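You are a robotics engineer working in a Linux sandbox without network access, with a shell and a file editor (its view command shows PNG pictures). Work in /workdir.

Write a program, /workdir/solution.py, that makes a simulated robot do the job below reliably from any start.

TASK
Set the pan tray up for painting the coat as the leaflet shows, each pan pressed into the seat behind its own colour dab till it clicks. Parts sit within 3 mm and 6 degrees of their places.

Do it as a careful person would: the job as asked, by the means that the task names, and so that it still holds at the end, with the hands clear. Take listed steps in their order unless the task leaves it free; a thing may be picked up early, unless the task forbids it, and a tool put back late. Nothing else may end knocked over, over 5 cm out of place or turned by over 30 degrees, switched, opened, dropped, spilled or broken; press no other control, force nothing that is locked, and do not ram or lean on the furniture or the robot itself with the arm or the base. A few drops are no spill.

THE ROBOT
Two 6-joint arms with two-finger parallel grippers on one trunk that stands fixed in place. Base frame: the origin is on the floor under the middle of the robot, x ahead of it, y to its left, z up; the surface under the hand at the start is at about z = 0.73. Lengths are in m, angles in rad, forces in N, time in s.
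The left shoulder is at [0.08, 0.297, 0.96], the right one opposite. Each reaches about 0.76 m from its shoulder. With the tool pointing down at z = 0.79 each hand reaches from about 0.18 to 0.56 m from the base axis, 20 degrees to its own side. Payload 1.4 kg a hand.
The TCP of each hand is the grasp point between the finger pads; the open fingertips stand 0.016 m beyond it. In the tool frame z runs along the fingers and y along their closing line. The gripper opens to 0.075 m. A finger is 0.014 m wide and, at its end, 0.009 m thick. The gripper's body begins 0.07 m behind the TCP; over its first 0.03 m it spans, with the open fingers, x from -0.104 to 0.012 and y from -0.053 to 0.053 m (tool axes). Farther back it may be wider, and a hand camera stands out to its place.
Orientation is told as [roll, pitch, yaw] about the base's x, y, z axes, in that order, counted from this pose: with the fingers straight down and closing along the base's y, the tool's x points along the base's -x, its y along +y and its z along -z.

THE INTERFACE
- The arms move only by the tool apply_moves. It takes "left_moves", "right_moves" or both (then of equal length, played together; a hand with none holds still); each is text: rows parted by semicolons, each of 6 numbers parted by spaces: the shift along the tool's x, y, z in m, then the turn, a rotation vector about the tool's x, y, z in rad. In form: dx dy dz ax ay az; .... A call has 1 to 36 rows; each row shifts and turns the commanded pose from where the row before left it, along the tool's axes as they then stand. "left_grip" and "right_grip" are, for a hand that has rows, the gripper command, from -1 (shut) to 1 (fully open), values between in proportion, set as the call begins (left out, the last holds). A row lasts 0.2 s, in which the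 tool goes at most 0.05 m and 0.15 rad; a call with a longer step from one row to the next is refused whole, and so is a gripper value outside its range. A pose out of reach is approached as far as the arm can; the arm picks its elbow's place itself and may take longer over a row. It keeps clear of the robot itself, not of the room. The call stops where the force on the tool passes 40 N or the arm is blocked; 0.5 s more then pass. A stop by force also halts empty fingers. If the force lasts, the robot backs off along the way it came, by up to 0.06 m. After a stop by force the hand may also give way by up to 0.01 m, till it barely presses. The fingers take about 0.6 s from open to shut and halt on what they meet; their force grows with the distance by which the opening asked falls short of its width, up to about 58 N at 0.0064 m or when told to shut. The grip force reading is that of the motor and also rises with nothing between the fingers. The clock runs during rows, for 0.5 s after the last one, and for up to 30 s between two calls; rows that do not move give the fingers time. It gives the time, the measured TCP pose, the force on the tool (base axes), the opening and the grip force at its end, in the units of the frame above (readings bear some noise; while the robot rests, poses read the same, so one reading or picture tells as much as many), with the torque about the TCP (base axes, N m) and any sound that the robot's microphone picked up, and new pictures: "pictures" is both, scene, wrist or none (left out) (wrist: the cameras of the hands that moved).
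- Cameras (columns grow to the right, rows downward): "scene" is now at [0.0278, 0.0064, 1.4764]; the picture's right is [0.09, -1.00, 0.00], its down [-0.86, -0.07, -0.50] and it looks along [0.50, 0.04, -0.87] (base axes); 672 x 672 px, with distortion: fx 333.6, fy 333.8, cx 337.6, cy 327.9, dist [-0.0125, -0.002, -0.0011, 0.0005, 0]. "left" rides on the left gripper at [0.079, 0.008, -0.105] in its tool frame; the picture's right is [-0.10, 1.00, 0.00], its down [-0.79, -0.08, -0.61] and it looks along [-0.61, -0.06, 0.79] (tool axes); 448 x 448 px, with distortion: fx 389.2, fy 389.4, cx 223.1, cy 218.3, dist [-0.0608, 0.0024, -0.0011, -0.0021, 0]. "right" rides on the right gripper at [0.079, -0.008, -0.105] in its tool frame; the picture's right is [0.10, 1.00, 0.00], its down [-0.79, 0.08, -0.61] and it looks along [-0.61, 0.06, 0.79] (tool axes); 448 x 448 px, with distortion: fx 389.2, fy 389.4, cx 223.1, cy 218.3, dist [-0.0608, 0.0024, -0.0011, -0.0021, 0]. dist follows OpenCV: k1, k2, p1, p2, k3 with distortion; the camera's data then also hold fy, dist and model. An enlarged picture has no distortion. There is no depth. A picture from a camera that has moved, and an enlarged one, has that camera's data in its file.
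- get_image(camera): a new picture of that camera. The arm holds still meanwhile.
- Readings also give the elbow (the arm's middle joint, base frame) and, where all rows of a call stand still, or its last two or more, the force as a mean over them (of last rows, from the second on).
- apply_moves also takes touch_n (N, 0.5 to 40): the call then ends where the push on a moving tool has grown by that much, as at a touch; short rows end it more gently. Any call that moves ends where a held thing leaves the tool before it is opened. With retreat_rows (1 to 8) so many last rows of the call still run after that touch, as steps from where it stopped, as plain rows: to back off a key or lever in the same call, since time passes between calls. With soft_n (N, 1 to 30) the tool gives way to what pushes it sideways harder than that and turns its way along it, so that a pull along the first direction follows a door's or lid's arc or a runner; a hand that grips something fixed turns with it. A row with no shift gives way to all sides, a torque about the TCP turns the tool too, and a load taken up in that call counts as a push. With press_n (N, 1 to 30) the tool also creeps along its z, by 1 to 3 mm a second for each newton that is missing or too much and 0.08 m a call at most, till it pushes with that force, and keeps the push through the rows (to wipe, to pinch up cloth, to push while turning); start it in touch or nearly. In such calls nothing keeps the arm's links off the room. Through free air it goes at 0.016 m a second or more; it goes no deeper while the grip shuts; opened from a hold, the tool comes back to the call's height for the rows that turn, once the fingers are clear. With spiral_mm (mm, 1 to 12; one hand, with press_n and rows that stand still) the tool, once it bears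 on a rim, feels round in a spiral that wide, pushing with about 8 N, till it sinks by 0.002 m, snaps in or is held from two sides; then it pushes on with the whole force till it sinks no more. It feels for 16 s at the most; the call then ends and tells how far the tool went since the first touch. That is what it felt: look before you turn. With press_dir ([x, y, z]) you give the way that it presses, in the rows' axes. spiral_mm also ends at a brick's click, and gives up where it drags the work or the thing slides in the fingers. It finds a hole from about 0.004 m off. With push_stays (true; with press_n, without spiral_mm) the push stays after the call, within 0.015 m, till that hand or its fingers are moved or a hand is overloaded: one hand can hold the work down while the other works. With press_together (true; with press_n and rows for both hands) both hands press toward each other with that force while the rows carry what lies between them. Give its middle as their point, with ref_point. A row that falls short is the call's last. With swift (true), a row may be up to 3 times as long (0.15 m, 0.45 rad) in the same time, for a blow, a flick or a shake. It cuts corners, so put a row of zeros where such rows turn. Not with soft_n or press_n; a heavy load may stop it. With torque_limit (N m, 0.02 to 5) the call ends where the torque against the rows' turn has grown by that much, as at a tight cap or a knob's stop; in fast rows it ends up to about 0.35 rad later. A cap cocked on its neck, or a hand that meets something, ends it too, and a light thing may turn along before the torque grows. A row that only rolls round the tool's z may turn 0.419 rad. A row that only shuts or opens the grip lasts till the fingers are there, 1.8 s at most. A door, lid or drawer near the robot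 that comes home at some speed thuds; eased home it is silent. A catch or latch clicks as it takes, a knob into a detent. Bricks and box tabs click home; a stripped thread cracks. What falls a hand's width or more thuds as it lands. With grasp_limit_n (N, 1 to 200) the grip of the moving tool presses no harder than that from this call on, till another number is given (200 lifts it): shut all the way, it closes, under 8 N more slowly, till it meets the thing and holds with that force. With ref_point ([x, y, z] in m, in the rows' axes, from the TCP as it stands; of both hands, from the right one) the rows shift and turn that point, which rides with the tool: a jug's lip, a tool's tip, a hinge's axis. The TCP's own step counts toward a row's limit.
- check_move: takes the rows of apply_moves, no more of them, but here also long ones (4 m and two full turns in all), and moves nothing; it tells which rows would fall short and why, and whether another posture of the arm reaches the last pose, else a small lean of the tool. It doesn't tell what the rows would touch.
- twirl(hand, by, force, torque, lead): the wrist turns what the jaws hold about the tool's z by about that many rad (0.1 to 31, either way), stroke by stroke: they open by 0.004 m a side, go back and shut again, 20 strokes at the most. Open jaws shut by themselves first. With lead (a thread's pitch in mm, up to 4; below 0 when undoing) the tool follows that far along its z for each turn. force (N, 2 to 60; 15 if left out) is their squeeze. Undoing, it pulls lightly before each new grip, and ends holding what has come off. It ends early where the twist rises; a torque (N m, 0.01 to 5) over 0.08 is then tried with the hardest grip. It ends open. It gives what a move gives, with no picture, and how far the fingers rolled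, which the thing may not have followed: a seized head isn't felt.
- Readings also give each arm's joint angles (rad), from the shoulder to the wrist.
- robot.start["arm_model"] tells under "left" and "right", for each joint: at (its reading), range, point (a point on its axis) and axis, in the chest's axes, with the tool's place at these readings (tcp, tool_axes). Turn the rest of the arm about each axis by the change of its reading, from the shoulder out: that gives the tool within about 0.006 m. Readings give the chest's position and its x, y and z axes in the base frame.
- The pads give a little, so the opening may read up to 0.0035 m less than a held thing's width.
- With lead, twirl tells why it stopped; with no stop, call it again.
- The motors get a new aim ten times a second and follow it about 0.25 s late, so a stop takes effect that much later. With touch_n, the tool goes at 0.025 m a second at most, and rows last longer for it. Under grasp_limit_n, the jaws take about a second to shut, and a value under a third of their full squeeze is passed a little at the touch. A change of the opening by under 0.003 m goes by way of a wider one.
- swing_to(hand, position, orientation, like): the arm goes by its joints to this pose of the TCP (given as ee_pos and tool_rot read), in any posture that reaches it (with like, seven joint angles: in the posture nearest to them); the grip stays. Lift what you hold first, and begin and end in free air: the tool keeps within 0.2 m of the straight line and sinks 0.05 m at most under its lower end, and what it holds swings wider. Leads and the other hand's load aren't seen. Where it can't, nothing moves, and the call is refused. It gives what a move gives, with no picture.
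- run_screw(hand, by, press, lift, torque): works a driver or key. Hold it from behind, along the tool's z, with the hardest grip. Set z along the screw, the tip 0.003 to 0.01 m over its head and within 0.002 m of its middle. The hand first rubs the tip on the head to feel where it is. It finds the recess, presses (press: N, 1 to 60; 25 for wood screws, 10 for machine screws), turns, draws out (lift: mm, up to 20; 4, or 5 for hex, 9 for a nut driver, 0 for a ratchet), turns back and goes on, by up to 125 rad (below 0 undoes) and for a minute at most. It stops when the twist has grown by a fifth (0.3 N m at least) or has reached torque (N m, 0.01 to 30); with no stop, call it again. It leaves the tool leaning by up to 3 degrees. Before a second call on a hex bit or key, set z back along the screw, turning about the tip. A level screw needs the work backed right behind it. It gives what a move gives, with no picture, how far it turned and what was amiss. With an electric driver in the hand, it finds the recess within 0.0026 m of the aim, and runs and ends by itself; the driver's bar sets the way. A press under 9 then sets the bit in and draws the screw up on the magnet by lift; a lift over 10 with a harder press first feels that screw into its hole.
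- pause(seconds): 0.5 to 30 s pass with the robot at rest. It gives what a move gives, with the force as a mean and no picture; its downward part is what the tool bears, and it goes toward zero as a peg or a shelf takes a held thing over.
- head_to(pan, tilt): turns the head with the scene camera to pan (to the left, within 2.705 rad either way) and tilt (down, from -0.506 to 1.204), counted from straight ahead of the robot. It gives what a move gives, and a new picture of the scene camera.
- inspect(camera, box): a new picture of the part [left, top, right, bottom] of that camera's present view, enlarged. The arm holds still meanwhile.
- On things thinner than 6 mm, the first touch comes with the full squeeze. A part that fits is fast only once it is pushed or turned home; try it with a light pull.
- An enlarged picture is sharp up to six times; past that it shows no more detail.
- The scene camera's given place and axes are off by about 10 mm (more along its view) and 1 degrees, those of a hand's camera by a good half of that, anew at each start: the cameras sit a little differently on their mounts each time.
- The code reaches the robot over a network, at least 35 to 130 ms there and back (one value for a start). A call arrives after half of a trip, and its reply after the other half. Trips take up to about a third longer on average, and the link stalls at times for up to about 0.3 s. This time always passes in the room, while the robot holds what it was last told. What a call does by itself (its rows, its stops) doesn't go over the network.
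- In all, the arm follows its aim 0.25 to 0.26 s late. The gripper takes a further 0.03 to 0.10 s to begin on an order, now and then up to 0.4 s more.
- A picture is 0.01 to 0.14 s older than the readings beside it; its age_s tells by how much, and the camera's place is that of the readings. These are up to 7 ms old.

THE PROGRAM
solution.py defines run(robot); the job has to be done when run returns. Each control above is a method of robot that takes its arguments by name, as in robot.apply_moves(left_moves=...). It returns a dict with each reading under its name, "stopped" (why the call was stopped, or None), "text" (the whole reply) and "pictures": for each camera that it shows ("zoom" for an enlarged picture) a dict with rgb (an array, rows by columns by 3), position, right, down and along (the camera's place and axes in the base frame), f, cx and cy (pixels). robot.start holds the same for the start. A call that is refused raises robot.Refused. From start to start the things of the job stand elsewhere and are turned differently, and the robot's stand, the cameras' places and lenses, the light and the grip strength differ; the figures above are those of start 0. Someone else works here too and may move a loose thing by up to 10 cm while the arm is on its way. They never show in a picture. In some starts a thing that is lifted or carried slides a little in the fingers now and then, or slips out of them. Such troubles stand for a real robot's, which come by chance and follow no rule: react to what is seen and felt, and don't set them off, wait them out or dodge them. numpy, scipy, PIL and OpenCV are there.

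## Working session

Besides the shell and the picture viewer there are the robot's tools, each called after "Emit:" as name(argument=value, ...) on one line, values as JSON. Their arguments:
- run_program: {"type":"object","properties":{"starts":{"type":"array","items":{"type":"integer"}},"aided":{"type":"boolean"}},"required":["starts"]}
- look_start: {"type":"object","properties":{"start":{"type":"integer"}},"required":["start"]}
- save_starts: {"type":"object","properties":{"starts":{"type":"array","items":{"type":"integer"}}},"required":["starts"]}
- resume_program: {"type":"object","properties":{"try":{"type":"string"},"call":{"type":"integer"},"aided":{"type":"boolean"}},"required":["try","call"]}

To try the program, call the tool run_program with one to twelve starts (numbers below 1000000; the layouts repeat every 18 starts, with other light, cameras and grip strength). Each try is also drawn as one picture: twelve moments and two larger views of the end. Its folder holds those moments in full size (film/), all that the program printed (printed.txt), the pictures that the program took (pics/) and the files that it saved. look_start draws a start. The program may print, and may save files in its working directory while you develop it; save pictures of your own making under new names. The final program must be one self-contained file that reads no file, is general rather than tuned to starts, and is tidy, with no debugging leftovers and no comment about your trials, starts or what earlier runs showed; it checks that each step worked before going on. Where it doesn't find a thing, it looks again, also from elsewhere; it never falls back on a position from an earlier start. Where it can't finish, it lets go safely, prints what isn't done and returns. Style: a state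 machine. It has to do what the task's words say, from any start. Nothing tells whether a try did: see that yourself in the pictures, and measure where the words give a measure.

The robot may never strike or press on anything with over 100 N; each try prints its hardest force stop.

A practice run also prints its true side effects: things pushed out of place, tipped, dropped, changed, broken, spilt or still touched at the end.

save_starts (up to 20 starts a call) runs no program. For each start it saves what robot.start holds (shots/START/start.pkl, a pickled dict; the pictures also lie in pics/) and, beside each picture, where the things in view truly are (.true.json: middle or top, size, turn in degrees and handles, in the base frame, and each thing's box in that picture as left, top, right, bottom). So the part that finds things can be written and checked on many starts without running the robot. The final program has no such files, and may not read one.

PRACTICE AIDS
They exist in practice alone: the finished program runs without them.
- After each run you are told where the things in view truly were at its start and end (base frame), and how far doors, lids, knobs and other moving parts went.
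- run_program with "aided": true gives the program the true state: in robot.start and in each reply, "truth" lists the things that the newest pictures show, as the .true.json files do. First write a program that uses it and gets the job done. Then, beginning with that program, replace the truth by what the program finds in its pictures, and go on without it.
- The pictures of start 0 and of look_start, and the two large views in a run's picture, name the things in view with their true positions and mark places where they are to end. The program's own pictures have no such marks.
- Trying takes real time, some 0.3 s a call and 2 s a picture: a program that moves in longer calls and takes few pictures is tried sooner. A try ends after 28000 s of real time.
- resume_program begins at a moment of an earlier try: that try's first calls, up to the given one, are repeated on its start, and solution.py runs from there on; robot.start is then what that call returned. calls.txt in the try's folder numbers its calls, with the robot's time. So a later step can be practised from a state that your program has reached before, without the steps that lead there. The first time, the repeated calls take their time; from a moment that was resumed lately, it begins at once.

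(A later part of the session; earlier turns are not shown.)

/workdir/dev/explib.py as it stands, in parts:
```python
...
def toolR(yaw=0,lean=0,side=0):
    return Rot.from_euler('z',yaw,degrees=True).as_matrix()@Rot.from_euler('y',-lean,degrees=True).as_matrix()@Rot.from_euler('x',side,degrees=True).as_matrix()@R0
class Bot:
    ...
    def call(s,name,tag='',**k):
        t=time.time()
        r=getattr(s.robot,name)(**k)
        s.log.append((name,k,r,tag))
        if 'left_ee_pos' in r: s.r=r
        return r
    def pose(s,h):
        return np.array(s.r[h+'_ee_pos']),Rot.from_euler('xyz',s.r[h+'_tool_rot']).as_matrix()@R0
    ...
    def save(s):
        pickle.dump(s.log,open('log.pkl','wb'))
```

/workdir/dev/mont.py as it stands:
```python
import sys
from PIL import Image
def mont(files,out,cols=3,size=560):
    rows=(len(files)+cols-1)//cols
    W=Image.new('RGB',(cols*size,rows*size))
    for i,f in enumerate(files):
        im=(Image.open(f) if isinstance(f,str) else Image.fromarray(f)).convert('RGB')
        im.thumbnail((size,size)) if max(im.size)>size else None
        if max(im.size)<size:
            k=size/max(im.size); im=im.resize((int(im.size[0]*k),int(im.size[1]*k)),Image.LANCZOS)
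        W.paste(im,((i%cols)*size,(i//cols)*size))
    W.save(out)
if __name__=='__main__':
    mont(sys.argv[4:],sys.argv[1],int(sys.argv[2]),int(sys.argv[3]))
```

```bash
cd /workdir/dev && cat > vis0.py <<'EOF'
import numpy as np, cv2, pickle
from scipy.spatial.transform import Rotation as Rot
UP=np.array([0,0,1.])
def T_(R=np.eye(3),p=(0,0,0)):
    T=np.eye(4);T[:3,:3]=R;T[:3,3]=p;return T
def inv(T): return T_(T[:3,:3].T,-T[:3,:3].T@T[:3,3])
def app(T,P): return P@T[:3,:3].T+T[:3,3]
def orth(R):
    u,_,v=np.linalg.svd(R);return u@v
class View:
    def __init__(s,pic):
        s.rgb=pic['rgb'];s.img=cv2.GaussianBlur(s.rgb.astype(np.float32),(0,0),0.6)
        s.T=T_(orth(np.array([pic['right'],pic['down'],pic['along']]).T),pic['position'])
        s.f=np.array([pic['f'],pic.get('fy',pic['f'])]);s.c=np.array([pic['cx'],pic['cy']]);s.dist=np.array(pic.get('dist',[0]*5),float)
        s.h,s.w=s.rgb.shape[:2]
    def proj(s,Q):
        x,y=Q[...,0]/Q[...,2],Q[...,1]/Q[...,2];r=x*x+y*y;k1,k2,p1,p2,k3=s.dist
        g=1+r*(k1+r*(k2+r*k3))
        return np.stack([x*g+2*p1*x*y+p2*(r+2*x*x),y*g+p1*(r+2*y*y)+2*p2*x*y],-1)*s.f+s.c
def seg(a,b,n1,n2,concave,step=0.003,margin=0.0012):
    a,b=np.array(a,float),np.array(b,float);L=np.linalg.norm(b-a);t=(b-a)/L
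    k=max(1,int(round((L-2*margin)/step)));u=margin+(np.arange(k)+.5)/k*(L-2*margin)
    return [np.r_[a+t*x,t,n1,n2,concave] for x in u]
def rect(cx,cy,hx,hy,z0,z1,sign,nx,ny):
    out=[]
    for ax,s_ in ((0,1),(0,-1),(1,1),(1,-1)):
        n=np.zeros(3);n[ax]=s_;t=np.zeros(3);t[1-ax]=1;h=(hx,hy);k=(nx,ny)[1-ax]
        for u in ((np.arange(k)+.5)/k*2-1)*(h[1-ax]-0.001):
            p=np.array([cx,cy,0])+n*h[ax]+t*u
            out.append(np.r_[p+UP*z1,t,UP,n*sign,0])
            if z0 is not None: out.append(np.r_[p+UP*z0,t,UP,n*sign,1])
    return out
def circ(cx,cy,r,z0,z1,sign,k):
    out=[]
    for a in np.arange(k)*2*np.pi/k:
        n=np.array([np.cos(a),np.sin(a),0]);t=np.array([-n[1],n[0],0]);p=np.array([cx,cy,0])+n*r
        out.append(np.r_[p+UP*z1,t,UP,n*sign,0])
        if z0 is not None: out.append(np.r_[p+UP*z0,t,UP,n*sign,1])
    return out
PAR=dict(zf=8,zs=12.5,xb=67.5,xf=3.7,y0=110,pitch=37,hx=17.6,hy=12.7,ox=20.7,oy=16.7,r1x=69,r2x=9.5,r3x=-58,ry=-97,ry3=-97,ri=20,ro=23.3,Ri=26.8,Ro=30.2,zr=12.5,sx=-64.5,sy=53,shx=27.3,shy=4.8,sox=30.5,soy=8.2,zsl=15)
def tray(par):
    p=type('P',(),{k:v/1000 for k,v in par.items()});E=[];G=[]
    def add(e,g): E.extend(e);G.extend([g]*len(e))
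    for x in (p.xb,p.xf):
        for i in range(5): add(rect(x,p.y0-i*p.pitch,p.hx,p.hy,p.zf,p.zs,-1,7,5),0)
        add(rect(x,p.y0-2*p.pitch,p.ox,p.oy+2*p.pitch,p.zf,p.zs,1,8,30),1)
    for x,y,a,b in ((p.r1x,p.ry,p.ri,p.ro),(p.r2x,p.ry,p.ri,p.ro),(p.r3x,p.ry3,p.Ri,p.Ro)):
        add(circ(x,y,a,p.zf,p.zr,-1,28),2);add(circ(x,y,b,p.zf,p.zr,1,28),3)
    add(rect(p.sx,p.sy,p.shx,p.shy,None,p.zsl,-1,10,2),4);add(rect(p.sx,p.sy,p.sox,p.soy,p.zf,p.zsl,1,10,3),5)
    return np.array(E),np.array(G)
def visible(E,Tco):
    c=inv(Tco)[:3,3];d=c-E[:,:3];d/=np.linalg.norm(d,axis=1)[:,None]
    a=(d*E[:,6:9]).sum(1);b=(d*E[:,9:12]).sum(1)
    return np.where(E[:,12]>0,(a>0.1)&(b>0.1),(a>0.05)|(b>0.05))
def profiles(v,E,Tco,rng):
    Q=app(Tco,E[:,:3]);uv=v.proj(Q);t=v.proj(Q+E[:,3:6]@Tco[:3,:3].T*1e-4)-uv
    t/=np.linalg.norm(t,axis=1)[:,None]+1e-12;n=np.c_[-t[:,1],t[:,0]]
    s=np.arange(-rng-1,rng+1.01,0.5)
    acc=0
    for k in (-2,-1,0,1,2):
        g=(uv+t*k)[:,None]+n[:,None]*s[None,:,None]
        acc=acc+cv2.remap(v.img,g[...,0].astype(np.float32),g[...,1].astype(np.float32),cv2.INTER_CUBIC,borderMode=cv2.BORDER_REPLICATE)
    acc/=5
    g=np.linalg.norm(acc[:,2:]-acc[:,:-2],axis=2)/np.sqrt(3)
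    return uv,n,s[1:-1],g,acc
def match(v,E,Tco,rng):
    uv,n,s,g,acc=profiles(v,E,Tco,rng)
    pk=(g[:,1:-1]>=g[:,:-2])&(g[:,1:-1]>g[:,2:])&(g[:,1:-1]>2.5)
    sc=np.where(pk,np.sqrt(g[:,1:-1])*np.exp(-.5*(s[1:-1]/(rng*.6))**2),0)
    j=sc.argmax(1)+1;i=np.arange(len(E))
    a,b,c=g[i,j-1],g[i,j],g[i,j+1]
    off=s[j]+0.25*(a-c)/np.minimum(a-2*b+c,-1e-6)
    ok=(sc.max(1)>0)&(uv>4).all(1)&(uv<[v.w-5,v.h-5]).all(1)&(acc.max(2).min(1)>62)
    return uv+n*np.clip(off,-rng-1,rng+1)[:,None],n,ok*np.minimum(b/12,1)
def step(Tco,x,piv):
    R=Rot.from_rotvec(x[3:]).as_matrix();return T_(R,piv-R@piv+x[:3])@Tco
def fit(v,E,Tco,rngs=(10,8,6,4,3,2,2,1.5)):
    for rng in rngs:
        Q=app(Tco,E[:,:3]);uv=v.proj(Q)
        e=E[visible(E,Tco)&(Q[:,2]>0.03)&(uv>0).all(1)&(uv<v.w).all(1)]
        m,n,w=match(v,e,Tco,rng)
        for it in range(4):
            Q=app(Tco,e[:,:3]);piv=Q.mean(0);r=((m-v.proj(Q))*n).sum(1)
            gq=np.c_[n*v.f/Q[:,2:],-(n*v.f*Q[:,:2]).sum(1)/Q[:,2]**2]
            J=np.c_[gq,np.cross(Q-piv,gq)];W=w/(1+(r/(rng*.35))**2)**2
            Tco=step(Tco,np.linalg.solve(J.T@(J*W[:,None])+np.eye(6)*1e-3,J.T@(W*r)),piv)
    return Tco,(w*(abs(r)<1)).sum(),len(e)
def coarse(v,E,Tco,rad=50,angs=range(-6,7,2)):
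    g=cv2.GaussianBlur(v.img,(0,0),1.0).mean(2);gx=cv2.Sobel(g,5,1,0)/8;gy=cv2.Sobel(g,5,0,1)/8
    ch=[cv2.copyMakeBorder(cv2.GaussianBlur(np.sqrt(np.minimum(abs(gx*np.cos(a)+gy*np.sin(a)),15)),(0,0),1.5)-cv2.GaussianBlur(np.sqrt(np.minimum(abs(gx*np.cos(a)+gy*np.sin(a)),15)),(0,0),8),rad,rad,rad,rad,0) for a in np.arange(8)*np.pi/8]
    best=(-1,None)
    for a in angs:
      for sc in (0.96,1,1.04):
        T=T_(Rot.from_euler('z',a,degrees=True).as_matrix())@Tco; T[2,3]+=(sc-1)*0.2
        Q=app(T,E[:,:3]);uv=v.proj(Q);k=visible(E,T)&(Q[:,2]>0.03)&(uv>0).all(1)&(uv<v.w-1).all(1)
        t=v.proj(Q+E[:,3:6]@T[:3,:3].T*1e-4)-uv;o=np.round((np.arctan2(t[:,1],t[:,0])+np.pi/2)/(np.pi/8)).astype(int)%8
        S=np.zeros((2*rad+1,2*rad+1),np.float32)
        for (u,w),oo in zip(np.round(uv[k]).astype(int),o[k]): S+=ch[oo][w:w+2*rad+1,u:u+2*rad+1]
        j=np.unravel_index(S.argmax(),S.shape)
        if S.max()>best[0]:
            z=Q[k,2].mean();T2=T.copy();T2[:2,3]+=(np.array(j[::-1])-rad)/v.f*z;best=(S.max(),T2)
    return best[1]
def draw(v,E,Tco,k=2):
    im=cv2.resize(v.rgb,None,fx=k,fy=k,interpolation=cv2.INTER_CUBIC);Q=app(Tco,E[:,:3]);m=visible(E,Tco)&(Q[:,2]>0.03)
    for (u,w),c in zip(v.proj(Q)[m],E[m,12]):
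        if -10<u<1000 and -10<w<1000: cv2.circle(im,(int(((u+.5)*k-.5)*16),int(((w+.5)*k-.5)*16)),20,(0,200,0) if c else (255,0,0),-1,cv2.LINE_AA,4)
    return im
EOF
cat > ba.py <<'EOF'
from vis0 import *
from mont import mont
from scipy.optimize import least_squares
log=pickle.load(open('../runs/003_start0/log.pkl','rb'))
idx=[3,9,13,51,53,55,57,59,61,63,66,64]
V=[View(log[i][2]['pictures'][[c for c in ('zoom','left','right') if c in log[i][2]['pictures']][0]]) for i in idx]
Tw=T_(p=[0.45,0.03,0.738]);par=dict(PAR);E,G=tray(par);Ts=[]
for v in V:
    T=coarse(v,E,inv(v.T)@Tw);T,a,b=fit(v,E,T);Ts.append(T);print(a,b)
keys=[k for k in par if k not in('zf','pitch','y0','xb')]
for rng in (3,2.5,2,2,1.5):
    E,G=tray(par);obs=[]
    for v,T in zip(V,Ts):
        uv=v.proj(app(T,E[:,:3]));k=np.where(visible(E,T)&(app(T,E[:,:3])[:,2]>0.03)&(uv>0).all(1)&(uv<v.w).all(1))[0];m,n,w=match(v,E[k],T,rng);obs.append((k,m,n,np.sqrt(w)))
    D=[]
    for k in keys:
        q=dict(par);q[k]+=1;D.append(tray(q)[0][:,:3]-E[:,:3])
    D=np.array(D)
    def res(x):
        P=E[:,:3]+np.tensordot(x[:len(keys)],D,1);out=[]
        for i,(v,T,(k,m,n,w)) in enumerate(zip(V,Ts,obs)):
            out.append(w*((m-v.proj(app(step(T,x[len(keys)+6*i:][:6]*1e-3,T[:3,3]),P[k])))*n).sum(1))
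        return np.concatenate(out)
    r=least_squares(res,np.zeros(len(keys)+6*len(V)),loss='cauchy',f_scale=0.4,max_nfev=15)
    for k,d in zip(keys,r.x): par[k]+=d
    Ts=[step(T,r.x[len(keys)+6*i:][:6]*1e-3,T[:3,3]) for i,T in enumerate(Ts)]
    print({k:round(float(v),2) for k,v in par.items()},np.median(abs(r.fun[r.fun!=0])))
E,G=tray(par)
for i,v,T in zip(idx,V,Ts):
    Tc=Tw@inv(T)
    print(i,np.round((Tc[:3,3]-v.T[:3,3])*1000,1),np.round(Rot.from_matrix(Tc[:3,:3]@v.T[:3,:3].T).as_rotvec(degrees=True),2))
mont([draw(V[i],E,Ts[i]) for i in (0,3,5,6)],'/tmp/a.png',2,896)
EOF
time python3 ba.py
```

```text
590.3826820290615 823
560.5281599315123 775
509.5154325397462 760
435.44814791277133 755
476.72973512359806 622
285.5462679324345 388
492.62324882865187 640
380.38006668835254 459
562.8285721794942 707
343.1998724349386 478
636.112658768795 854
492.36439035780677 820
{'zf': 8.0, 'zs': 11.48, 'xb': 67.5, 'xf': 3.53, 'y0': 110.0, 'pitch': 37.0, 'hx': 17.31, 'hy': 12.46, 'ox': 20.99, 'oy': 17.0, 'r1x': 67.5, 'r2x': 7.57, 'r3x': -60.35, 'ry': -96.18, 'ry3': -96.26, 'ri': 19.44, 'ro': 23.01, 'Ri': 26.44, 'Ro': 30.03, 'zr': 12.62, 'sx': -64.75, 'sy': 54.05, 'shx': 27.52, 'shy': 4.68, 'sox': 30.59, 'soy': 8.04, 'zsl': 13.93} 0.1838594335106277
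{'zf': 8.0, 'zs': 11.45, 'xb': 67.5, 'xf': 3.46, 'y0': 110.0, 'pitch': 37.0, 'hx': 17.3, 'hy': 12.44, 'ox': 21.02, 'oy': 17.06, 'r1x': 67.38, 'r2x': 7.39, 'r3x': -60.63, 'ry': -96.12, 'ry3': -96.14, 'ri': 19.42, 'ro': 23.0, 'Ri': 26.44, 'Ro': 30.0, 'zr': 12.69, 'sx': -64.76, 'sy': 54.2, 'shx': 27.55, 'shy': 4.69, 'sox': 30.57, 'soy': 8.04, 'zsl': 13.58} 0.15199604727728422
{'zf': 8.0, 'zs': 11.44, 'xb': 67.5, 'xf': 3.47, 'y0': 110.0, 'pitch': 37.0, 'hx': 17.28, 'hy': 12.44, 'ox': 21.03, 'oy': 17.08, 'r1x': 67.36, 'r2x': 7.37, 'r3x': -60.64, 'ry': -96.1, 'ry3': -96.09, 'ri': 19.42, 'ro': 22.99, 'Ri': 26.43, 'Ro': 29.98, 'zr': 12.71, 'sx': -64.76, 'sy': 54.22, 'shx': 27.54, 'shy': 4.7, 'sox': 30.56, 'soy': 8.03, 'zsl': 13.59} 0.14513284421978326
{'zf': 8.0, 'zs': 11.44, 'xb': 67.5, 'xf': 3.47, 'y0': 110.0, 'pitch': 37.0, 'hx': 17.28, 'hy': 12.44, 'ox': 21.03, 'oy': 17.08, 'r1x': 67.36, 'r2x': 7.36, 'r3x': -60.64, 'ry': -96.1, 'ry3': -96.09, 'ri': 19.42, 'ro': 22.98, 'Ri': 26.43, 'Ro': 29.98, 'zr': 12.71, 'sx': -64.76, 'sy': 54.22, 'shx': 27.54, 'shy': 4.69, 'sox': 30.57, 'soy': 8.03, 'zsl': 13.57} 0.14343793397123772
{'zf': 8.0, 'zs': 11.44, 'xb': 67.5, 'xf': 3.48, 'y0': 110.0, 'pitch': 37.0, 'hx': 17.28, 'hy': 12.44, 'ox': 21.03, 'oy': 17.08, 'r1x': 67.35, 'r2x': 7.36, 'r3x': -60.64, 'ry': -96.1, 'ry3': -96.09, 'ri': 19.43, 'ro': 22.98, 'Ri': 26.43, 'Ro': 29.97, 'zr': 12.72, 'sx': -64.76, 'sy': 54.21, 'shx': 27.54, 'shy': 4.7, 'sox': 30.56, 'soy': 8.03, 'zsl': 13.57} 0.1433429001122794
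3 [-17.3   4.3   5.2] [ 0.   -0.69 -0.63]
9 [-3.2  2.9 -7.2] [-1.1  -1.31  1.51]
13 [-2.5  3.8 -6.7] [-1.2  -1.15  1.62]
51 [-2.7  3.2 -7.5] [-0.78 -1.04  1.59]
53 [-2.9  2.4 -5.6] [-1.34 -0.99  1.2 ]
55 [-1.4  3.7 -4.2] [-1.71 -0.81  1.15]
57 [-3.6  3.2 -8.5] [-1.22 -1.22  1.64]
59 [-4.   4.1 -4. ] [-0.95 -1.4   1.24]
61 [-3.3  4.5 -8. ] [-0.57 -1.6   1.66]
63 [-5.6  1.5 -8.2] [-1.1 -1.   1.7]
66 [-4.2  2.6 -7.1] [-1.14 -1.16  1.33]
64 [-0.4 -8.9 -8.6] [ 1.65  3.15 -1.88]
real	0m36.722s
user	0m45.282s
sys	0m1.051s
```

View /tmp/a.png

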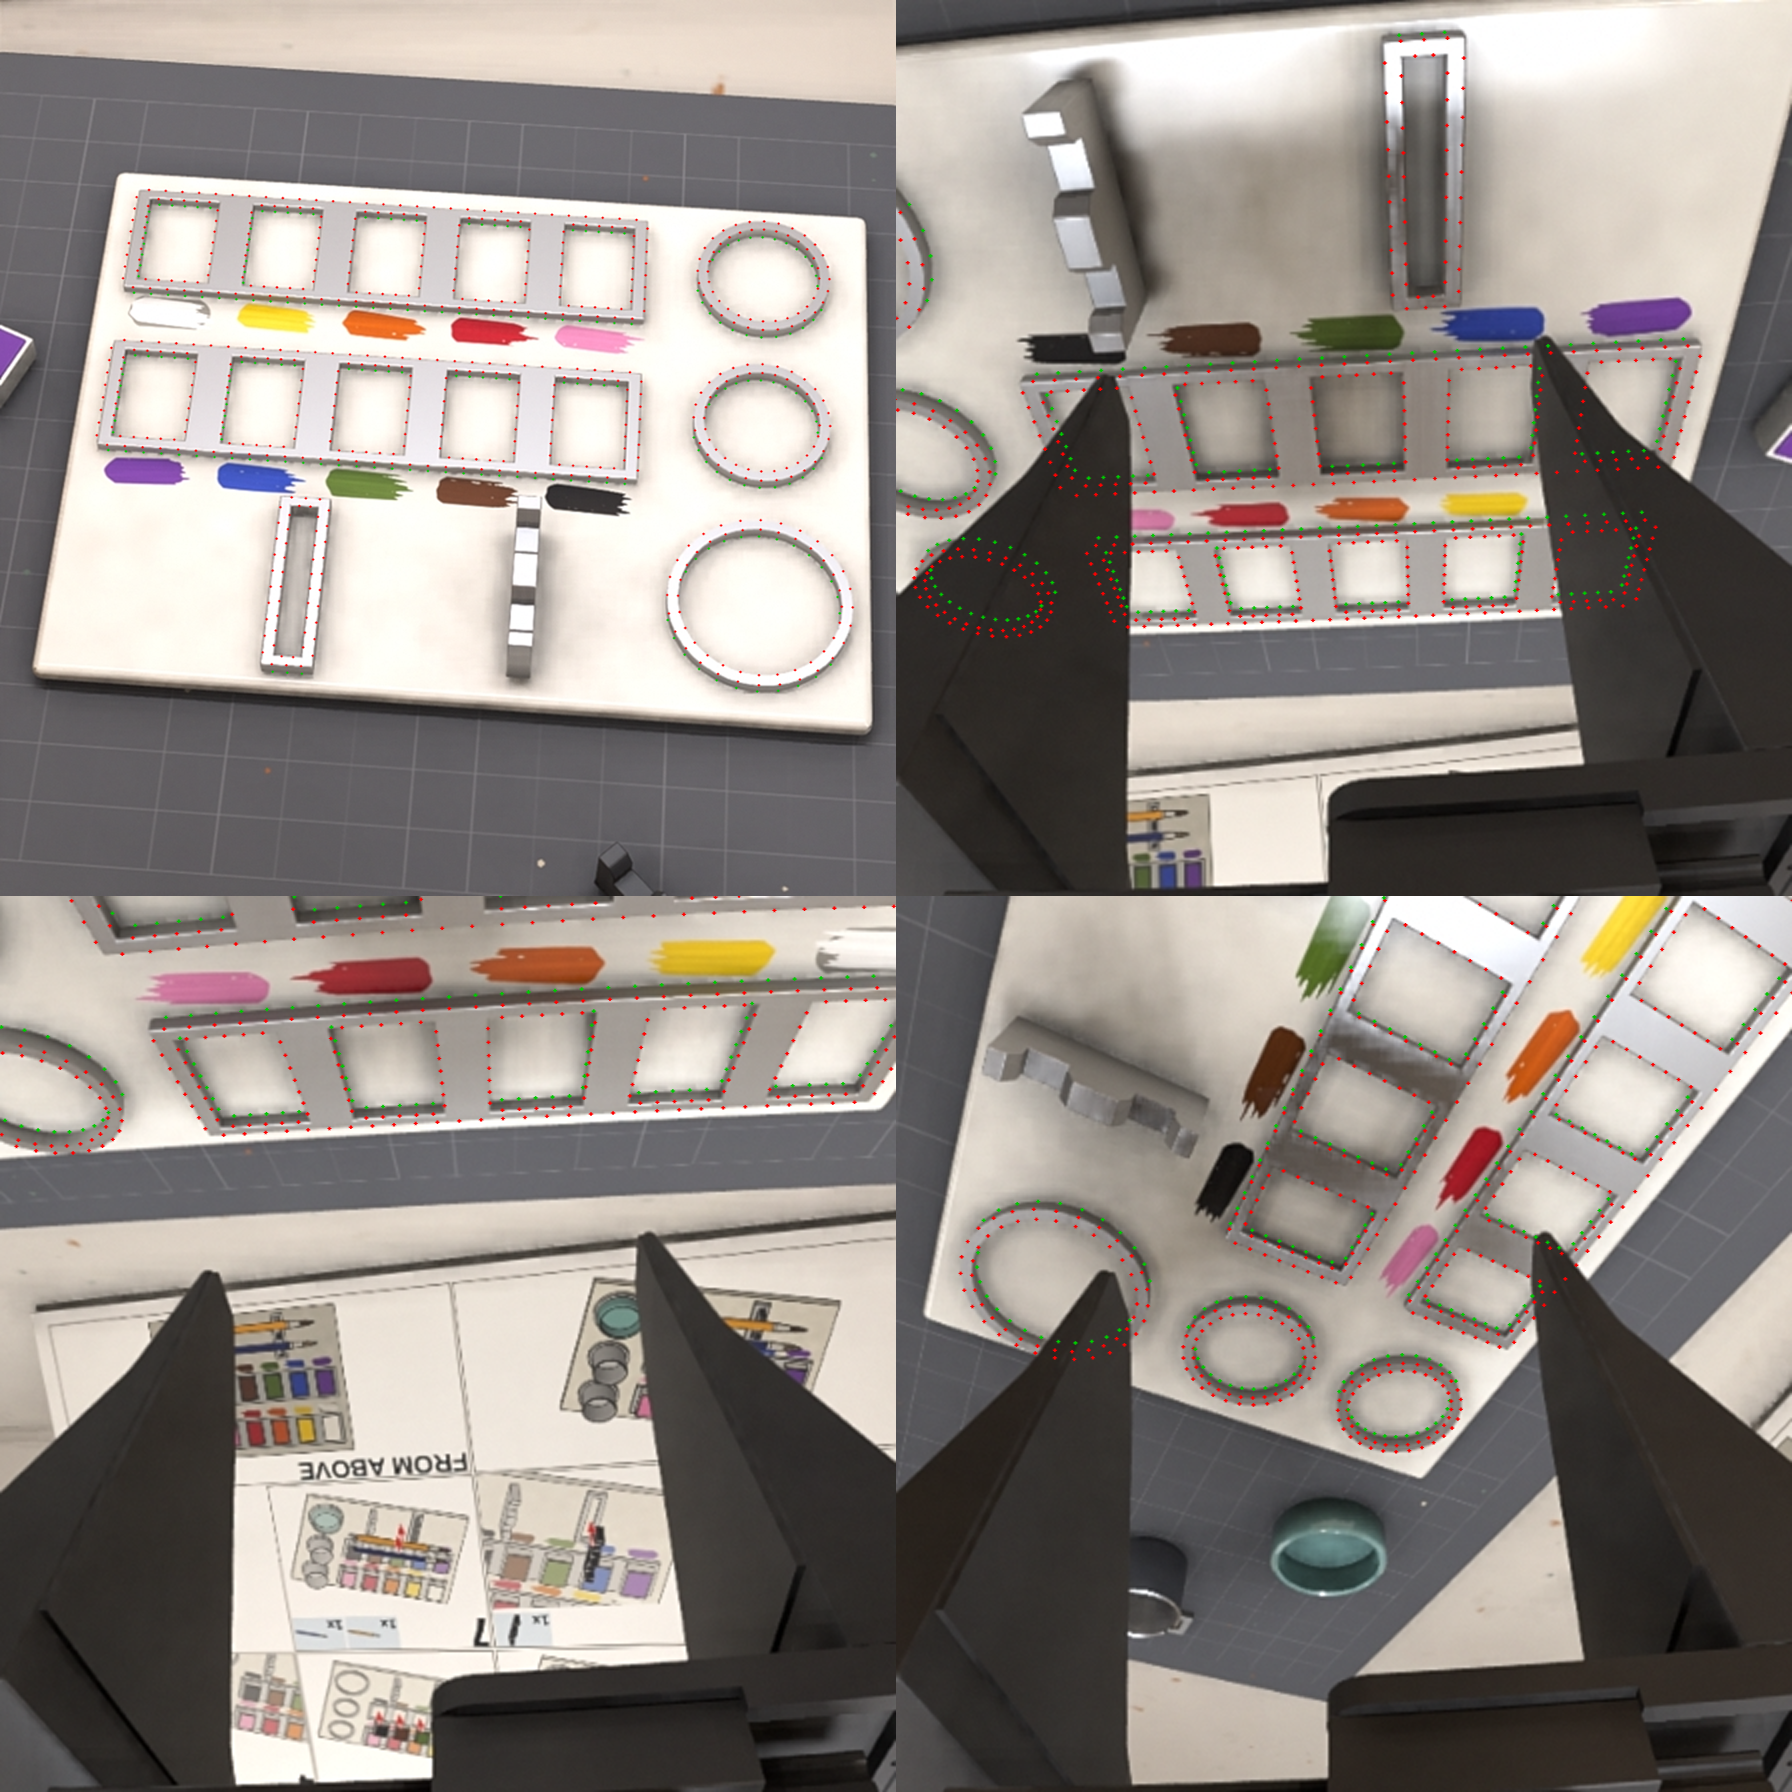

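```bash
cd /workdir/dev && cat > e2.py <<'EOF'
def run(robot):
    b=Bot(robot)
    t0=time.time()
    rows={}
    for h,y in (('left',0.45),('right',-0.45)):
        p0,Ra=b.pose(h)
        rows[h+'_moves']=';'.join(b.rows(p0,Ra,np.array([0.22,y,0.98]),toolR(),n=12))
    b.call('apply_moves','park',**rows)
    b.call('head_to','head',pan=0.0,tilt=1.05)
    b.call('inspect','L',camera='scene',box=[90,190,360,460])
    b.call('inspect','R',camera='scene',box=[310,190,580,460])
    print('real',time.time()-t0)
    b.save()
EOF
cat explib.py e2.py > ../solution.py
```

```text
(no output)
```

Emit:
run_program(starts=[0,1,2,3,4,5,6,7,8], aided=true)

```text
start 0: the program ran to its end; ended at 5 s after 4 calls; force stops 0; side effects: none; picture: runs/004_start0/film.png
truly, at the start (base frame, m): steel dipper middle [0.466, -0.22, 0.753], turned 25.0 degrees; mixing dish middle [0.535, -0.164, 0.747], turned -10.0 degrees; black brush rest middle [0.279, -0.041, 0.75], turned -45.0 degrees; blue sable brush middle [0.326, -0.222, 0.751], turned -180.0 degrees; yellow sable brush middle [0.386, -0.222, 0.751], turned -180.0 degrees; olive green pan middle [0.32, 0.335, 0.745], turned -90.0 degrees; ultramarine blue pan middle [0.32, 0.277, 0.745], turned -90.0 degrees; lemon yellow pan middle [0.32, 0.219, 0.745], turned -90.0 degrees; crimson red pan middle [0.395, 0.335, 0.745], turned -90.0 degrees; chestnut orange pan middle [0.395, 0.277, 0.745], turned -90.0 degrees; rose pink pan middle [0.395, 0.219, 0.745], turned -90.0 degrees; white pan middle [0.47, 0.335, 0.745], turned -90.0 degrees; black pan middle [0.47, 0.277, 0.745], turned -90.0 degrees; violet pan middle [0.463, 0.201, 0.745], turned -112.0 degrees; umber brown pan middle [0.545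, 0.335, 0.745], turned -90.0 degrees; pan tray middle [0.45, 0.03, 0.755], turned -90.0 degrees
truly, at the end (base frame, m): steel dipper middle [0.706, -0.298, 0.745], turned -108.0 degrees; steel dipper middle [0.466, -0.22, 0.753], turned 25.0 degrees; mixing dish middle [0.535, -0.164, 0.747], turned -10.0 degrees; black brush rest middle [0.279, -0.041, 0.75], turned -45.0 degrees; blue sable brush middle [0.326, -0.222, 0.751], turned -180.0 degrees; yellow sable brush middle [0.386, -0.222, 0.751], turned -180.0 degrees; olive green pan middle [0.32, 0.335, 0.745], turned -90.0 degrees; ultramarine blue pan middle [0.32, 0.277, 0.745], turned -90.0 degrees; lemon yellow pan middle [0.32, 0.219, 0.745], turned -90.0 degrees; crimson red pan middle [0.395, 0.335, 0.745], turned -90.0 degrees; chestnut orange pan middle [0.395, 0.277, 0.745], turned -90.0 degrees; rose pink pan middle [0.395, 0.219, 0.745], turned -90.0 degrees; white pan middle [0.47, 0.335, 0.745], turned -90.0 degrees; black pan middle [0.47, 0.277, 0.745], turned -90.0 degrees; violet pan middle [0.463, 0.201, 0.745], turned -112.0 degrees; umber brown pan middle [0.545, 0.335, 0.745], turned -90.0 degrees
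real 12.71334433555603

start 1: the program ran to its end; ended at 4 s after 4 calls; force stops 0; side effects: none; picture: runs/004_start1/film.png
truly, at the start (base frame, m): steel dipper middle [0.53, -0.309, 0.753], turned -16.0 degrees; mixing dish middle [0.357, -0.064, 0.744], turned -125.0 degrees; black brush rest middle [0.685, -0.03, 0.75], turned 156.0 degrees; blue sable brush middle [0.426, -0.222, 0.751], turned -180.0 degrees; yellow sable brush middle [0.486, -0.222, 0.751], turned -180.0 degrees; olive green pan middle [0.44, 0.335, 0.745], turned -94.0 degrees; ultramarine blue pan middle [0.42, 0.277, 0.745], turned -90.0 degrees; lemon yellow pan middle [0.42, 0.219, 0.745], turned -90.0 degrees; crimson red pan middle [0.495, 0.335, 0.745], turned -90.0 degrees; chestnut orange pan middle [0.495, 0.277, 0.745], turned -90.0 degrees; rose pink pan middle [0.495, 0.219, 0.745], turned -90.0 degrees; white pan middle [0.59, 0.335, 0.745], turned 177.0 degrees; black pan middle [0.57, 0.277, 0.745], turned -90.0 degrees; violet pan middle [0.57, 0.219, 0.745], turned -90.0 degrees; umber brown pan middle [0.642, 0.352, 0.745], turned 84.0 degrees; pan tray work mat middle [0.54, 0.03, 0.742], turned -90.0 degrees
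truly, at the end (base frame, m): steel dipper middle [0.53, -0.309, 0.753], turned -16.0 degrees; steel dipper middle [0.751, -0.311, 0.745], turned -162.0 degrees; mixing dish middle [0.357, -0.064, 0.744], turned -125.0 degrees; black brush rest middle [0.685, -0.03, 0.75], turned 156.0 degrees; blue sable brush middle [0.426, -0.222, 0.751], turned -180.0 degrees; yellow sable brush middle [0.486, -0.222, 0.751], turned -180.0 degrees; olive green pan middle [0.44, 0.335, 0.745], turned -94.0 degrees; ultramarine blue pan middle [0.42, 0.277, 0.745], turned -90.0 degrees; lemon yellow pan middle [0.42, 0.219, 0.745], turned -90.0 degrees; crimson red pan middle [0.495, 0.335, 0.745], turned -90.0 degrees; chestnut orange pan middle [0.495, 0.277, 0.745], turned -90.0 degrees; rose pink pan middle [0.495, 0.219, 0.745], turned -90.0 degrees; white pan middle [0.59, 0.335, 0.745], turned 177.0 degrees; black pan middle [0.57, 0.277, 0.745], turned -90.0 degrees; violet pan middle [0.57, 0.219, 0.745], turned -90.0 degrees; umber brown pan middle [0.642, 0.352, 0.745], turned 84.0 degrees
real 11.972748279571533

start 2: the program ran to its end; ended at 5 s after 4 calls; force stops 0; side effects: none; picture: runs/004_start2/film.png
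truly, at the start (base frame, m): steel dipper middle [0.495, -0.137, 0.753], turned -16.0 degrees; mixing dish middle [0.34, 0.191, 0.747], turned -50.0 degrees; black brush rest middle [0.727, -0.168, 0.742], turned -85.0 degrees; blue sable brush middle [0.376, -0.122, 0.751], turned 180.0 degrees; yellow sable brush middle [0.436, -0.122, 0.751], turned 180.0 degrees; olive green pan middle [0.37, 0.435, 0.745], turned -90.0 degrees; ultramarine blue pan middle [0.37, 0.377, 0.745], turned -90.0 degrees; lemon yellow pan middle [0.37, 0.319, 0.745], turned -90.0 degrees; crimson red pan middle [0.445, 0.435, 0.745], turned -90.0 degrees; chestnut orange pan middle [0.445, 0.377, 0.745], turned -90.0 degrees; rose pink pan middle [0.445, 0.319, 0.745], turned -90.0 degrees; white pan middle [0.52, 0.435, 0.745], turned -90.0 degrees; black pan middle [0.52, 0.377, 0.745], turned -90.0 degrees; violet pan middle [0.52, 0.319, 0.745], turned -90.0 degrees; umber brown pan middle [0.582, 0.419, 0.745], turned 150.0 degrees; pan tray work mat middle [0.49, 0.13, 0.742], turned -90.0 degrees
truly, at the end (base frame, m): steel dipper middle [0.495, -0.137, 0.753], turned -16.0 degrees; steel dipper middle [0.614, -0.197, 0.753], turned -90.0 degrees; mixing dish middle [0.34, 0.191, 0.747], turned -50.0 degrees; black brush rest middle [0.727, -0.168, 0.742], turned -85.0 degrees; blue sable brush middle [0.376, -0.122, 0.751], turned 180.0 degrees; yellow sable brush middle [0.436, -0.122, 0.751], turned 180.0 degrees; olive green pan middle [0.37, 0.435, 0.745], turned -90.0 degrees; ultramarine blue pan middle [0.37, 0.377, 0.745], turned -90.0 degrees; lemon yellow pan middle [0.37, 0.319, 0.745], turned -90.0 degrees; crimson red pan middle [0.445, 0.435, 0.745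], turned -90.0 degrees; chestnut orange pan middle [0.445, 0.377, 0.745], turned -90.0 degrees; rose pink pan middle [0.445, 0.319, 0.745], turned -90.0 degrees; white pan middle [0.52, 0.435, 0.745], turned -90.0 degrees; black pan middle [0.52, 0.377, 0.745], turned -90.0 degrees; violet pan middle [0.52, 0.319, 0.745], turned -90.0 degrees; umber brown pan middle [0.582, 0.419, 0.745], turned 150.0 degrees
real 15.716800928115845

start 3: the program ran to its end; ended at 5 s after 4 calls; force stops 0; side effects: none; picture: runs/004_start3/film.png
truly, at the start (base frame, m): steel dipper middle [0.633, -0.122, 0.753], turned 88.0 degrees; mixing dish middle [0.358, -0.127, 0.744], turned 162.0 degrees; black brush rest middle [0.569, -0.309, 0.742], turned -178.0 degrees; blue sable brush middle [0.426, -0.172, 0.751], turned -180.0 degrees; yellow sable brush middle [0.486, -0.172, 0.751], turned -180.0 degrees; olive green pan middle [0.42, 0.385, 0.745], turned -90.0 degrees; ultramarine blue pan middle [0.42, 0.327, 0.745], turned -90.0 degrees; lemon yellow pan middle [0.42, 0.269, 0.745], turned -90.0 degrees; crimson red pan middle [0.495, 0.385, 0.745], turned -90.0 degrees; chestnut orange pan middle [0.478, 0.331, 0.745], turned -11.0 degrees; rose pink pan middle [0.495, 0.269, 0.745], turned -90.0 degrees; white pan middle [0.582, 0.373, 0.745], turned -134.0 degrees; black pan middle [0.57, 0.327, 0.745], turned -90.0 degrees; violet pan middle [0.57, 0.269, 0.745], turned -90.0 degrees; umber brown pan middle [0.645, 0.385, 0.745], turned -90.0 degrees; pan tray work mat middle [0.54, 0.08, 0.742], turned -90.0 degrees
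truly, at the end (base frame, m): steel dipper middle [0.633, -0.122, 0.753], turned 88.0 degrees; steel dipper middle [0.702, -0.243, 0.753], turned -10.0 degrees; mixing dish middle [0.358, -0.127, 0.744], turned 162.0 degrees; black brush rest middle [0.569, -0.309, 0.742], turned -178.0 degrees; blue sable brush middle [0.426, -0.172, 0.751], turned -180.0 degrees; yellow sable brush middle [0.486, -0.172, 0.751], turned -180.0 degrees; olive green pan middle [0.42, 0.385, 0.745], turned -90.0 degrees; ultramarine blue pan middle [0.42, 0.327, 0.745], turned -90.0 degrees; lemon yellow pan middle [0.42, 0.269, 0.745], turned -90.0 degrees; crimson red pan middle [0.495, 0.385, 0.745], turned -90.0 degrees; chestnut orange pan middle [0.478, 0.331, 0.745], turned -11.0 degrees; rose pink pan middle [0.495, 0.269, 0.745], turned -90.0 degrees; white pan middle [0.582, 0.373, 0.745], turned -134.0 degrees; black pan middle [0.57, 0.327, 0.745], turned -90.0 degrees; violet pan middle [0.57, 0.269, 0.745], turned -90.0 degrees; umber brown pan middle [0.645, 0.385, 0.745], turned -90.0 degrees
real 15.598329544067383

start 4: the program ran to its end; ended at 5 s after 4 calls; force stops 0; side effects: none; picture: runs/004_start4/film.png
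truly, at the start (base frame, m): steel dipper middle [0.593, -0.391, 0.745], turned -11.0 degrees; mixing dish middle [0.577, -0.28, 0.747], turned -4.0 degrees; black brush rest middle [0.408, -0.086, 0.75], turned -52.0 degrees; blue sable brush middle [0.426, -0.272, 0.751], turned 180.0 degrees; yellow sable brush middle [0.486, -0.272, 0.751], turned 180.0 degrees; olive green pan middle [0.42, 0.285, 0.745], turned -90.0 degrees; ultramarine blue pan middle [0.42, 0.227, 0.745], turned -90.0 degrees; lemon yellow pan middle [0.407, 0.17, 0.745], turned -169.0 degrees; crimson red pan middle [0.495, 0.285, 0.745], turned -90.0 degrees; chestnut orange pan middle [0.495, 0.227, 0.745], turned -90.0 degrees; rose pink pan middle [0.51, 0.162, 0.745], turned -157.0 degrees; white pan middle [0.57, 0.285, 0.745], turned -90.0 degrees; black pan middle [0.57, 0.227, 0.745], turned -90.0 degrees; violet pan middle [0.584, 0.162, 0.745], turned -49.0 degrees; umber brown pan middle [0.655, 0.269, 0.745], turned -76.0 degrees; pan tray work mat middle [0.54, -0.02, 0.742], turned -90.0 degrees
truly, at the end (base frame, m): steel dipper middle [0.593, -0.391, 0.745], turned -11.0 degrees; steel dipper middle [0.691, -0.317, 0.753], turned -177.0 degrees; mixing dish middle [0.577, -0.28, 0.747], turned -4.0 degrees; black brush rest middle [0.408, -0.086, 0.75], turned -52.0 degrees; blue sable brush middle [0.426, -0.272, 0.751], turned 180.0 degrees; yellow sable brush middle [0.486, -0.272, 0.751], turned 180.0 degrees; olive green pan middle [0.42, 0.285, 0.745], turned -90.0 degrees; ultramarine blue pan middle [0.42, 0.227, 0.745], turned -90.0 degrees; lemon yellow pan middle [0.407, 0.17, 0.745], turned -169.0 degrees; crimson red pan middle [0.495, 0.285, 0.745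], turned -90.0 degrees; chestnut orange pan middle [0.495, 0.227, 0.745], turned -90.0 degrees; rose pink pan middle [0.51, 0.162, 0.745], turned -157.0 degrees; white pan middle [0.57, 0.285, 0.745], turned -90.0 degrees; black pan middle [0.57, 0.227, 0.745], turned -90.0 degrees; violet pan middle [0.584, 0.162, 0.745], turned -49.0 degrees; umber brown pan middle [0.655, 0.269, 0.745], turned -76.0 degrees
real 14.31027102470398

start 5: the program ran to its end; ended at 4 s after 4 calls; force stops 0; side effects: none; picture: runs/004_start5/film.png
truly, at the start (base frame, m): steel dipper middle [0.363, -0.085, 0.751], turned -172.0 degrees; mixing dish middle [0.586, -0.115, 0.747], turned -40.0 degrees; blue sable brush middle [0.426, -0.172, 0.751], turned -180.0 degrees; yellow sable brush middle [0.486, -0.172, 0.751], turned -180.0 degrees; olive green pan middle [0.42, 0.385, 0.745], turned -90.0 degrees; ultramarine blue pan middle [0.419, 0.336, 0.745], turned 31.0 degrees; lemon yellow pan middle [0.42, 0.269, 0.745], turned -90.0 degrees; crimson red pan middle [0.495, 0.385, 0.745], turned -90.0 degrees; chestnut orange pan middle [0.495, 0.327, 0.745], turned -90.0 degrees; rose pink pan middle [0.495, 0.269, 0.745], turned -90.0 degrees; white pan middle [0.57, 0.385, 0.745], turned -90.0 degrees; black pan middle [0.585, 0.322, 0.745], turned 147.0 degrees; violet pan middle [0.57, 0.269, 0.745], turned -90.0 degrees; umber brown pan middle [0.657, 0.397, 0.745], turned -26.0 degrees; pan tray work mat middle [0.54, 0.08, 0.742], turned -90.0 degrees; pan tray middle [0.55, 0.08, 0.755], turned -90.0 degrees
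truly, at the end (base frame, m): steel dipper middle [0.363, -0.085, 0.751], turned -172.0 degrees; steel dipper middle [0.767, -0.236, 0.745], turned 2.0 degrees; mixing dish middle [0.586, -0.115, 0.747], turned -40.0 degrees; black brush rest middle [0.681, -0.29, 0.746], turned -173.0 degrees; blue sable brush middle [0.426, -0.172, 0.751], turned -180.0 degrees; yellow sable brush middle [0.486, -0.172, 0.751], turned -180.0 degrees; olive green pan middle [0.42, 0.385, 0.745], turned -90.0 degrees; ultramarine blue pan middle [0.419, 0.336, 0.745], turned 31.0 degrees; lemon yellow pan middle [0.42, 0.269, 0.745], turned -90.0 degrees; crimson red pan middle [0.495, 0.385, 0.745], turned -90.0 degrees; chestnut orange pan middle [0.495, 0.327, 0.745], turned -90.0 degrees; rose pink pan middle [0.495, 0.269, 0.745], turned -90.0 degrees; white pan middle [0.57, 0.385, 0.745], turned -90.0 degrees; black pan middle [0.585, 0.322, 0.745], turned 147.0 degrees; violet pan middle [0.57, 0.269, 0.745], turned -90.0 degrees; umber brown pan middle [0.657, 0.397, 0.745], turned -26.0 degrees
real 9.863822221755981

start 6: the program ran to its end; ended at 5 s after 4 calls; force stops 0; side effects: none; picture: runs/004_start6/film.png
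truly, at the start (base frame, m): steel dipper middle [0.327, -0.02, 0.753], turned 159.0 degrees; steel dipper middle [0.607, -0.123, 0.753], turned 18.0 degrees; mixing dish middle [0.309, -0.178, 0.745], turned 150.0 degrees; blue sable brush middle [0.376, -0.172, 0.751], turned -180.0 degrees; yellow sable brush middle [0.436, -0.172, 0.751], turned -180.0 degrees; olive green pan middle [0.37, 0.385, 0.745], turned -90.0 degrees; ultramarine blue pan middle [0.37, 0.327, 0.745], turned -90.0 degrees; lemon yellow pan middle [0.37, 0.269, 0.745], turned -90.0 degrees; crimson red pan middle [0.445, 0.385, 0.745], turned -90.0 degrees; chestnut orange pan middle [0.445, 0.327, 0.745], turned -90.0 degrees; rose pink pan middle [0.445, 0.269, 0.745], turned -90.0 degrees; white pan middle [0.52, 0.385, 0.745], turned -90.0 degrees; black pan middle [0.533, 0.34, 0.745], turned 92.0 degrees; violet pan middle [0.53, 0.255, 0.745], turned 43.0 degrees; umber brown pan middle [0.6, 0.365, 0.745], turned 120.0 degrees; pan tray work mat middle [0.49, 0.08, 0.742], turned -90.0 degrees
truly, at the end (base frame, m): steel dipper middle [0.327, -0.02, 0.753], turned 159.0 degrees; steel dipper middle [0.607, -0.123, 0.753], turned 18.0 degrees; mixing dish middle [0.309, -0.178, 0.745], turned 150.0 degrees; black brush rest middle [0.592, -0.235, 0.75], turned 50.0 degrees; blue sable brush middle [0.376, -0.172, 0.751], turned -180.0 degrees; yellow sable brush middle [0.436, -0.172, 0.751], turned -180.0 degrees; olive green pan middle [0.37, 0.385, 0.745], turned -90.0 degrees; ultramarine blue pan middle [0.37, 0.327, 0.745], turned -90.0 degrees; lemon yellow pan middle [0.37, 0.269, 0.745], turned -90.0 degrees; crimson red pan middle [0.445, 0.385, 0.745], turned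 -90.0 degrees; chestnut orange pan middle [0.445, 0.327, 0.745], turned -90.0 degrees; rose pink pan middle [0.445, 0.269, 0.745], turned -90.0 degrees; white pan middle [0.52, 0.385, 0.745], turned -90.0 degrees; black pan middle [0.533, 0.34, 0.745], turned 92.0 degrees; violet pan middle [0.53, 0.255, 0.745], turned 43.0 degrees; umber brown pan middle [0.6, 0.365, 0.745], turned 120.0 degrees
real 12.473531246185303

start 7: the program ran to its end; ended at 4 s after 4 calls; force stops 0; side effects: none; picture: runs/004_start7/film.png
truly, at the start (base frame, m): steel dipper middle [0.498, -0.336, 0.749], turned -67.0 degrees; steel dipper middle [0.493, -0.221, 0.753], turned 47.0 degrees; mixing dish middle [0.399, -0.184, 0.747], turned 64.0 degrees; black brush rest middle [0.294, -0.34, 0.746], turned 141.0 degrees; blue sable brush middle [0.276, -0.222, 0.751], turned 180.0 degrees; yellow sable brush middle [0.336, -0.222, 0.751], turned 180.0 degrees; olive green pan middle [0.27, 0.335, 0.745], turned -90.0 degrees; ultramarine blue pan middle [0.263, 0.288, 0.745], turned 127.0 degrees; lemon yellow pan middle [0.27, 0.219, 0.745], turned -90.0 degrees; crimson red pan middle [0.345, 0.335, 0.745], turned -90.0 degrees; chestnut orange pan middle [0.345, 0.277, 0.745], turned -90.0 degrees; rose pink pan middle [0.345, 0.219, 0.745], turned -90.0 degrees; white pan middle [0.42, 0.335, 0.745], turned -90.0 degrees; black pan middle [0.42, 0.277, 0.745], turned -90.0 degrees; violet pan middle [0.42, 0.219, 0.745], turned -90.0 degrees; umber brown pan middle [0.5, 0.353, 0.745], turned 51.0 degrees
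truly, at the end (base frame, m): steel dipper middle [0.498, -0.336, 0.749], turned -67.0 degrees; steel dipper middle [0.493, -0.221, 0.753], turned 47.0 degrees; mixing dish middle [0.399, -0.184, 0.747], turned 64.0 degrees; black brush rest middle [0.294, -0.34, 0.746], turned 141.0 degrees; blue sable brush middle [0.276, -0.222, 0.751], turned 180.0 degrees; yellow sable brush middle [0.336, -0.222, 0.751], turned 180.0 degrees; olive green pan middle [0.27, 0.335, 0.745], turned -90.0 degrees; ultramarine blue pan middle [0.263, 0.288, 0.745], turned 127.0 degrees; lemon yellow pan middle [0.27, 0.219, 0.745], turned -90.0 degrees; crimson red pan middle [0.345, 0.335, 0.745], turned -90.0 degrees; chestnut orange pan middle [0.345, 0.277, 0.745], turned -90.0 degrees; rose pink pan middle [0.345, 0.219, 0.745], turned -90.0 degrees; white pan middle [0.42, 0.335, 0.745], turned -90.0 degrees; black pan middle [0.42, 0.277, 0.745], turned -90.0 degrees; violet pan middle [0.42, 0.219, 0.745], turned -90.0 degrees; umber brown pan middle [0.5, 0.353, 0.745], turned 51.0 degrees
real 16.113919019699097

start 8: the program ran to its end; ended at 4 s after 4 calls; force stops 0; side effects: none; picture: runs/004_start8/film.png
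truly, at the start (base frame, m): steel dipper middle [0.538, -0.38, 0.75], turned -131.0 degrees; steel dipper middle [0.293, -0.107, 0.753], turned 134.0 degrees; mixing dish middle [0.276, -0.194, 0.747], turned -170.0 degrees; black brush rest middle [0.453, -0.267, 0.75], turned 48.0 degrees; blue sable brush middle [0.326, -0.272, 0.751], turned 180.0 degrees; yellow sable brush middle [0.386, -0.272, 0.751], turned 180.0 degrees; olive green pan middle [0.32, 0.285, 0.745], turned -90.0 degrees; ultramarine blue pan middle [0.34, 0.239, 0.745], turned -22.0 degrees; lemon yellow pan middle [0.32, 0.169, 0.745], turned -90.0 degrees; crimson red pan middle [0.395, 0.285, 0.745], turned -90.0 degrees; chestnut orange pan middle [0.395, 0.227, 0.745], turned -90.0 degrees; rose pink pan middle [0.395, 0.169, 0.745], turned -90.0 degrees; white pan middle [0.453, 0.285, 0.745], turned -120.0 degrees; black pan middle [0.47, 0.227, 0.745], turned -90.0 degrees; violet pan middle [0.457, 0.163, 0.745], turned -40.0 degrees; umber brown pan middle [0.545, 0.285, 0.745], turned -90.0 degrees
truly, at the end (base frame, m): steel dipper middle [0.538, -0.38, 0.75], turned -131.0 degrees; steel dipper middle [0.293, -0.107, 0.753], turned 134.0 degrees; mixing dish middle [0.276, -0.194, 0.747], turned -170.0 degrees; black brush rest middle [0.453, -0.267, 0.75], turned 48.0 degrees; blue sable brush middle [0.326, -0.272, 0.751], turned 180.0 degrees; yellow sable brush middle [0.386, -0.272, 0.751], turned 180.0 degrees; olive green pan middle [0.32, 0.285, 0.745], turned -90.0 degrees; ultramarine blue pan middle [0.34, 0.239, 0.745], turned -22.0 degrees; lemon yellow pan middle [0.32, 0.169, 0.745], turned -90.0 degrees; crimson red pan middle [0.395, 0.285, 0.745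], turned -90.0 degrees; chestnut orange pan middle [0.395, 0.227, 0.745], turned -90.0 degrees; rose pink pan middle [0.395, 0.169, 0.745], turned -90.0 degrees; white pan middle [0.453, 0.285, 0.745], turned -120.0 degrees; black pan middle [0.47, 0.227, 0.745], turned -90.0 degrees; violet pan middle [0.457, 0.163, 0.745], turned -40.0 degrees; umber brown pan middle [0.545, 0.285, 0.745], turned -90.0 degrees
real 12.687260627746582
```

```bash
ls -l --time-style=full-iso /workdir/runs/*/log.pkl
```

```text
-rw-r--r-- 1 agent agent 30990267 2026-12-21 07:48:24.647320247 +0000 /workdir/runs/003_start0/log.pkl
-rw-r--r-- 1 agent agent  6646629 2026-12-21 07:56:45.515341240 +0000 /workdir/runs/004_start0/log.pkl
-rw-r--r-- 1 agent agent  6646598 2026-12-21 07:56:35.763340831 +0000 /workdir/runs/004_start1/log.pkl
-rw-r--r-- 1 agent agent  6646632 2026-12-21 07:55:47.135338793 +0000 /workdir/runs/004_start2/log.pkl
-rw-r--r-- 1 agent agent  6646615 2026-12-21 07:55:35.147338290 +0000 /workdir/runs/004_start3/log.pkl
-rw-r--r-- 1 agent agent  6646605 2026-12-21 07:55:49.387338887 +0000 /workdir/runs/004_start4/log.pkl
-rw-r--r-- 1 agent agent  6646494 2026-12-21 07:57:22.467934925 +0000 /workdir/runs/004_start5/log.pkl
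-rw-r--r-- 1 agent agent  6646643 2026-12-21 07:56:39.395340983 +0000 /workdir/runs/004_start6/log.pkl
-rw-r--r-- 1 agent agent  6646735 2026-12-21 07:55:54.771339113 +0000 /workdir/runs/004_start7/log.pkl
-rw-r--r-- 1 agent agent  6646737 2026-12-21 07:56:45.655341246 +0000 /workdir/runs/004_start8/log.pkl
```

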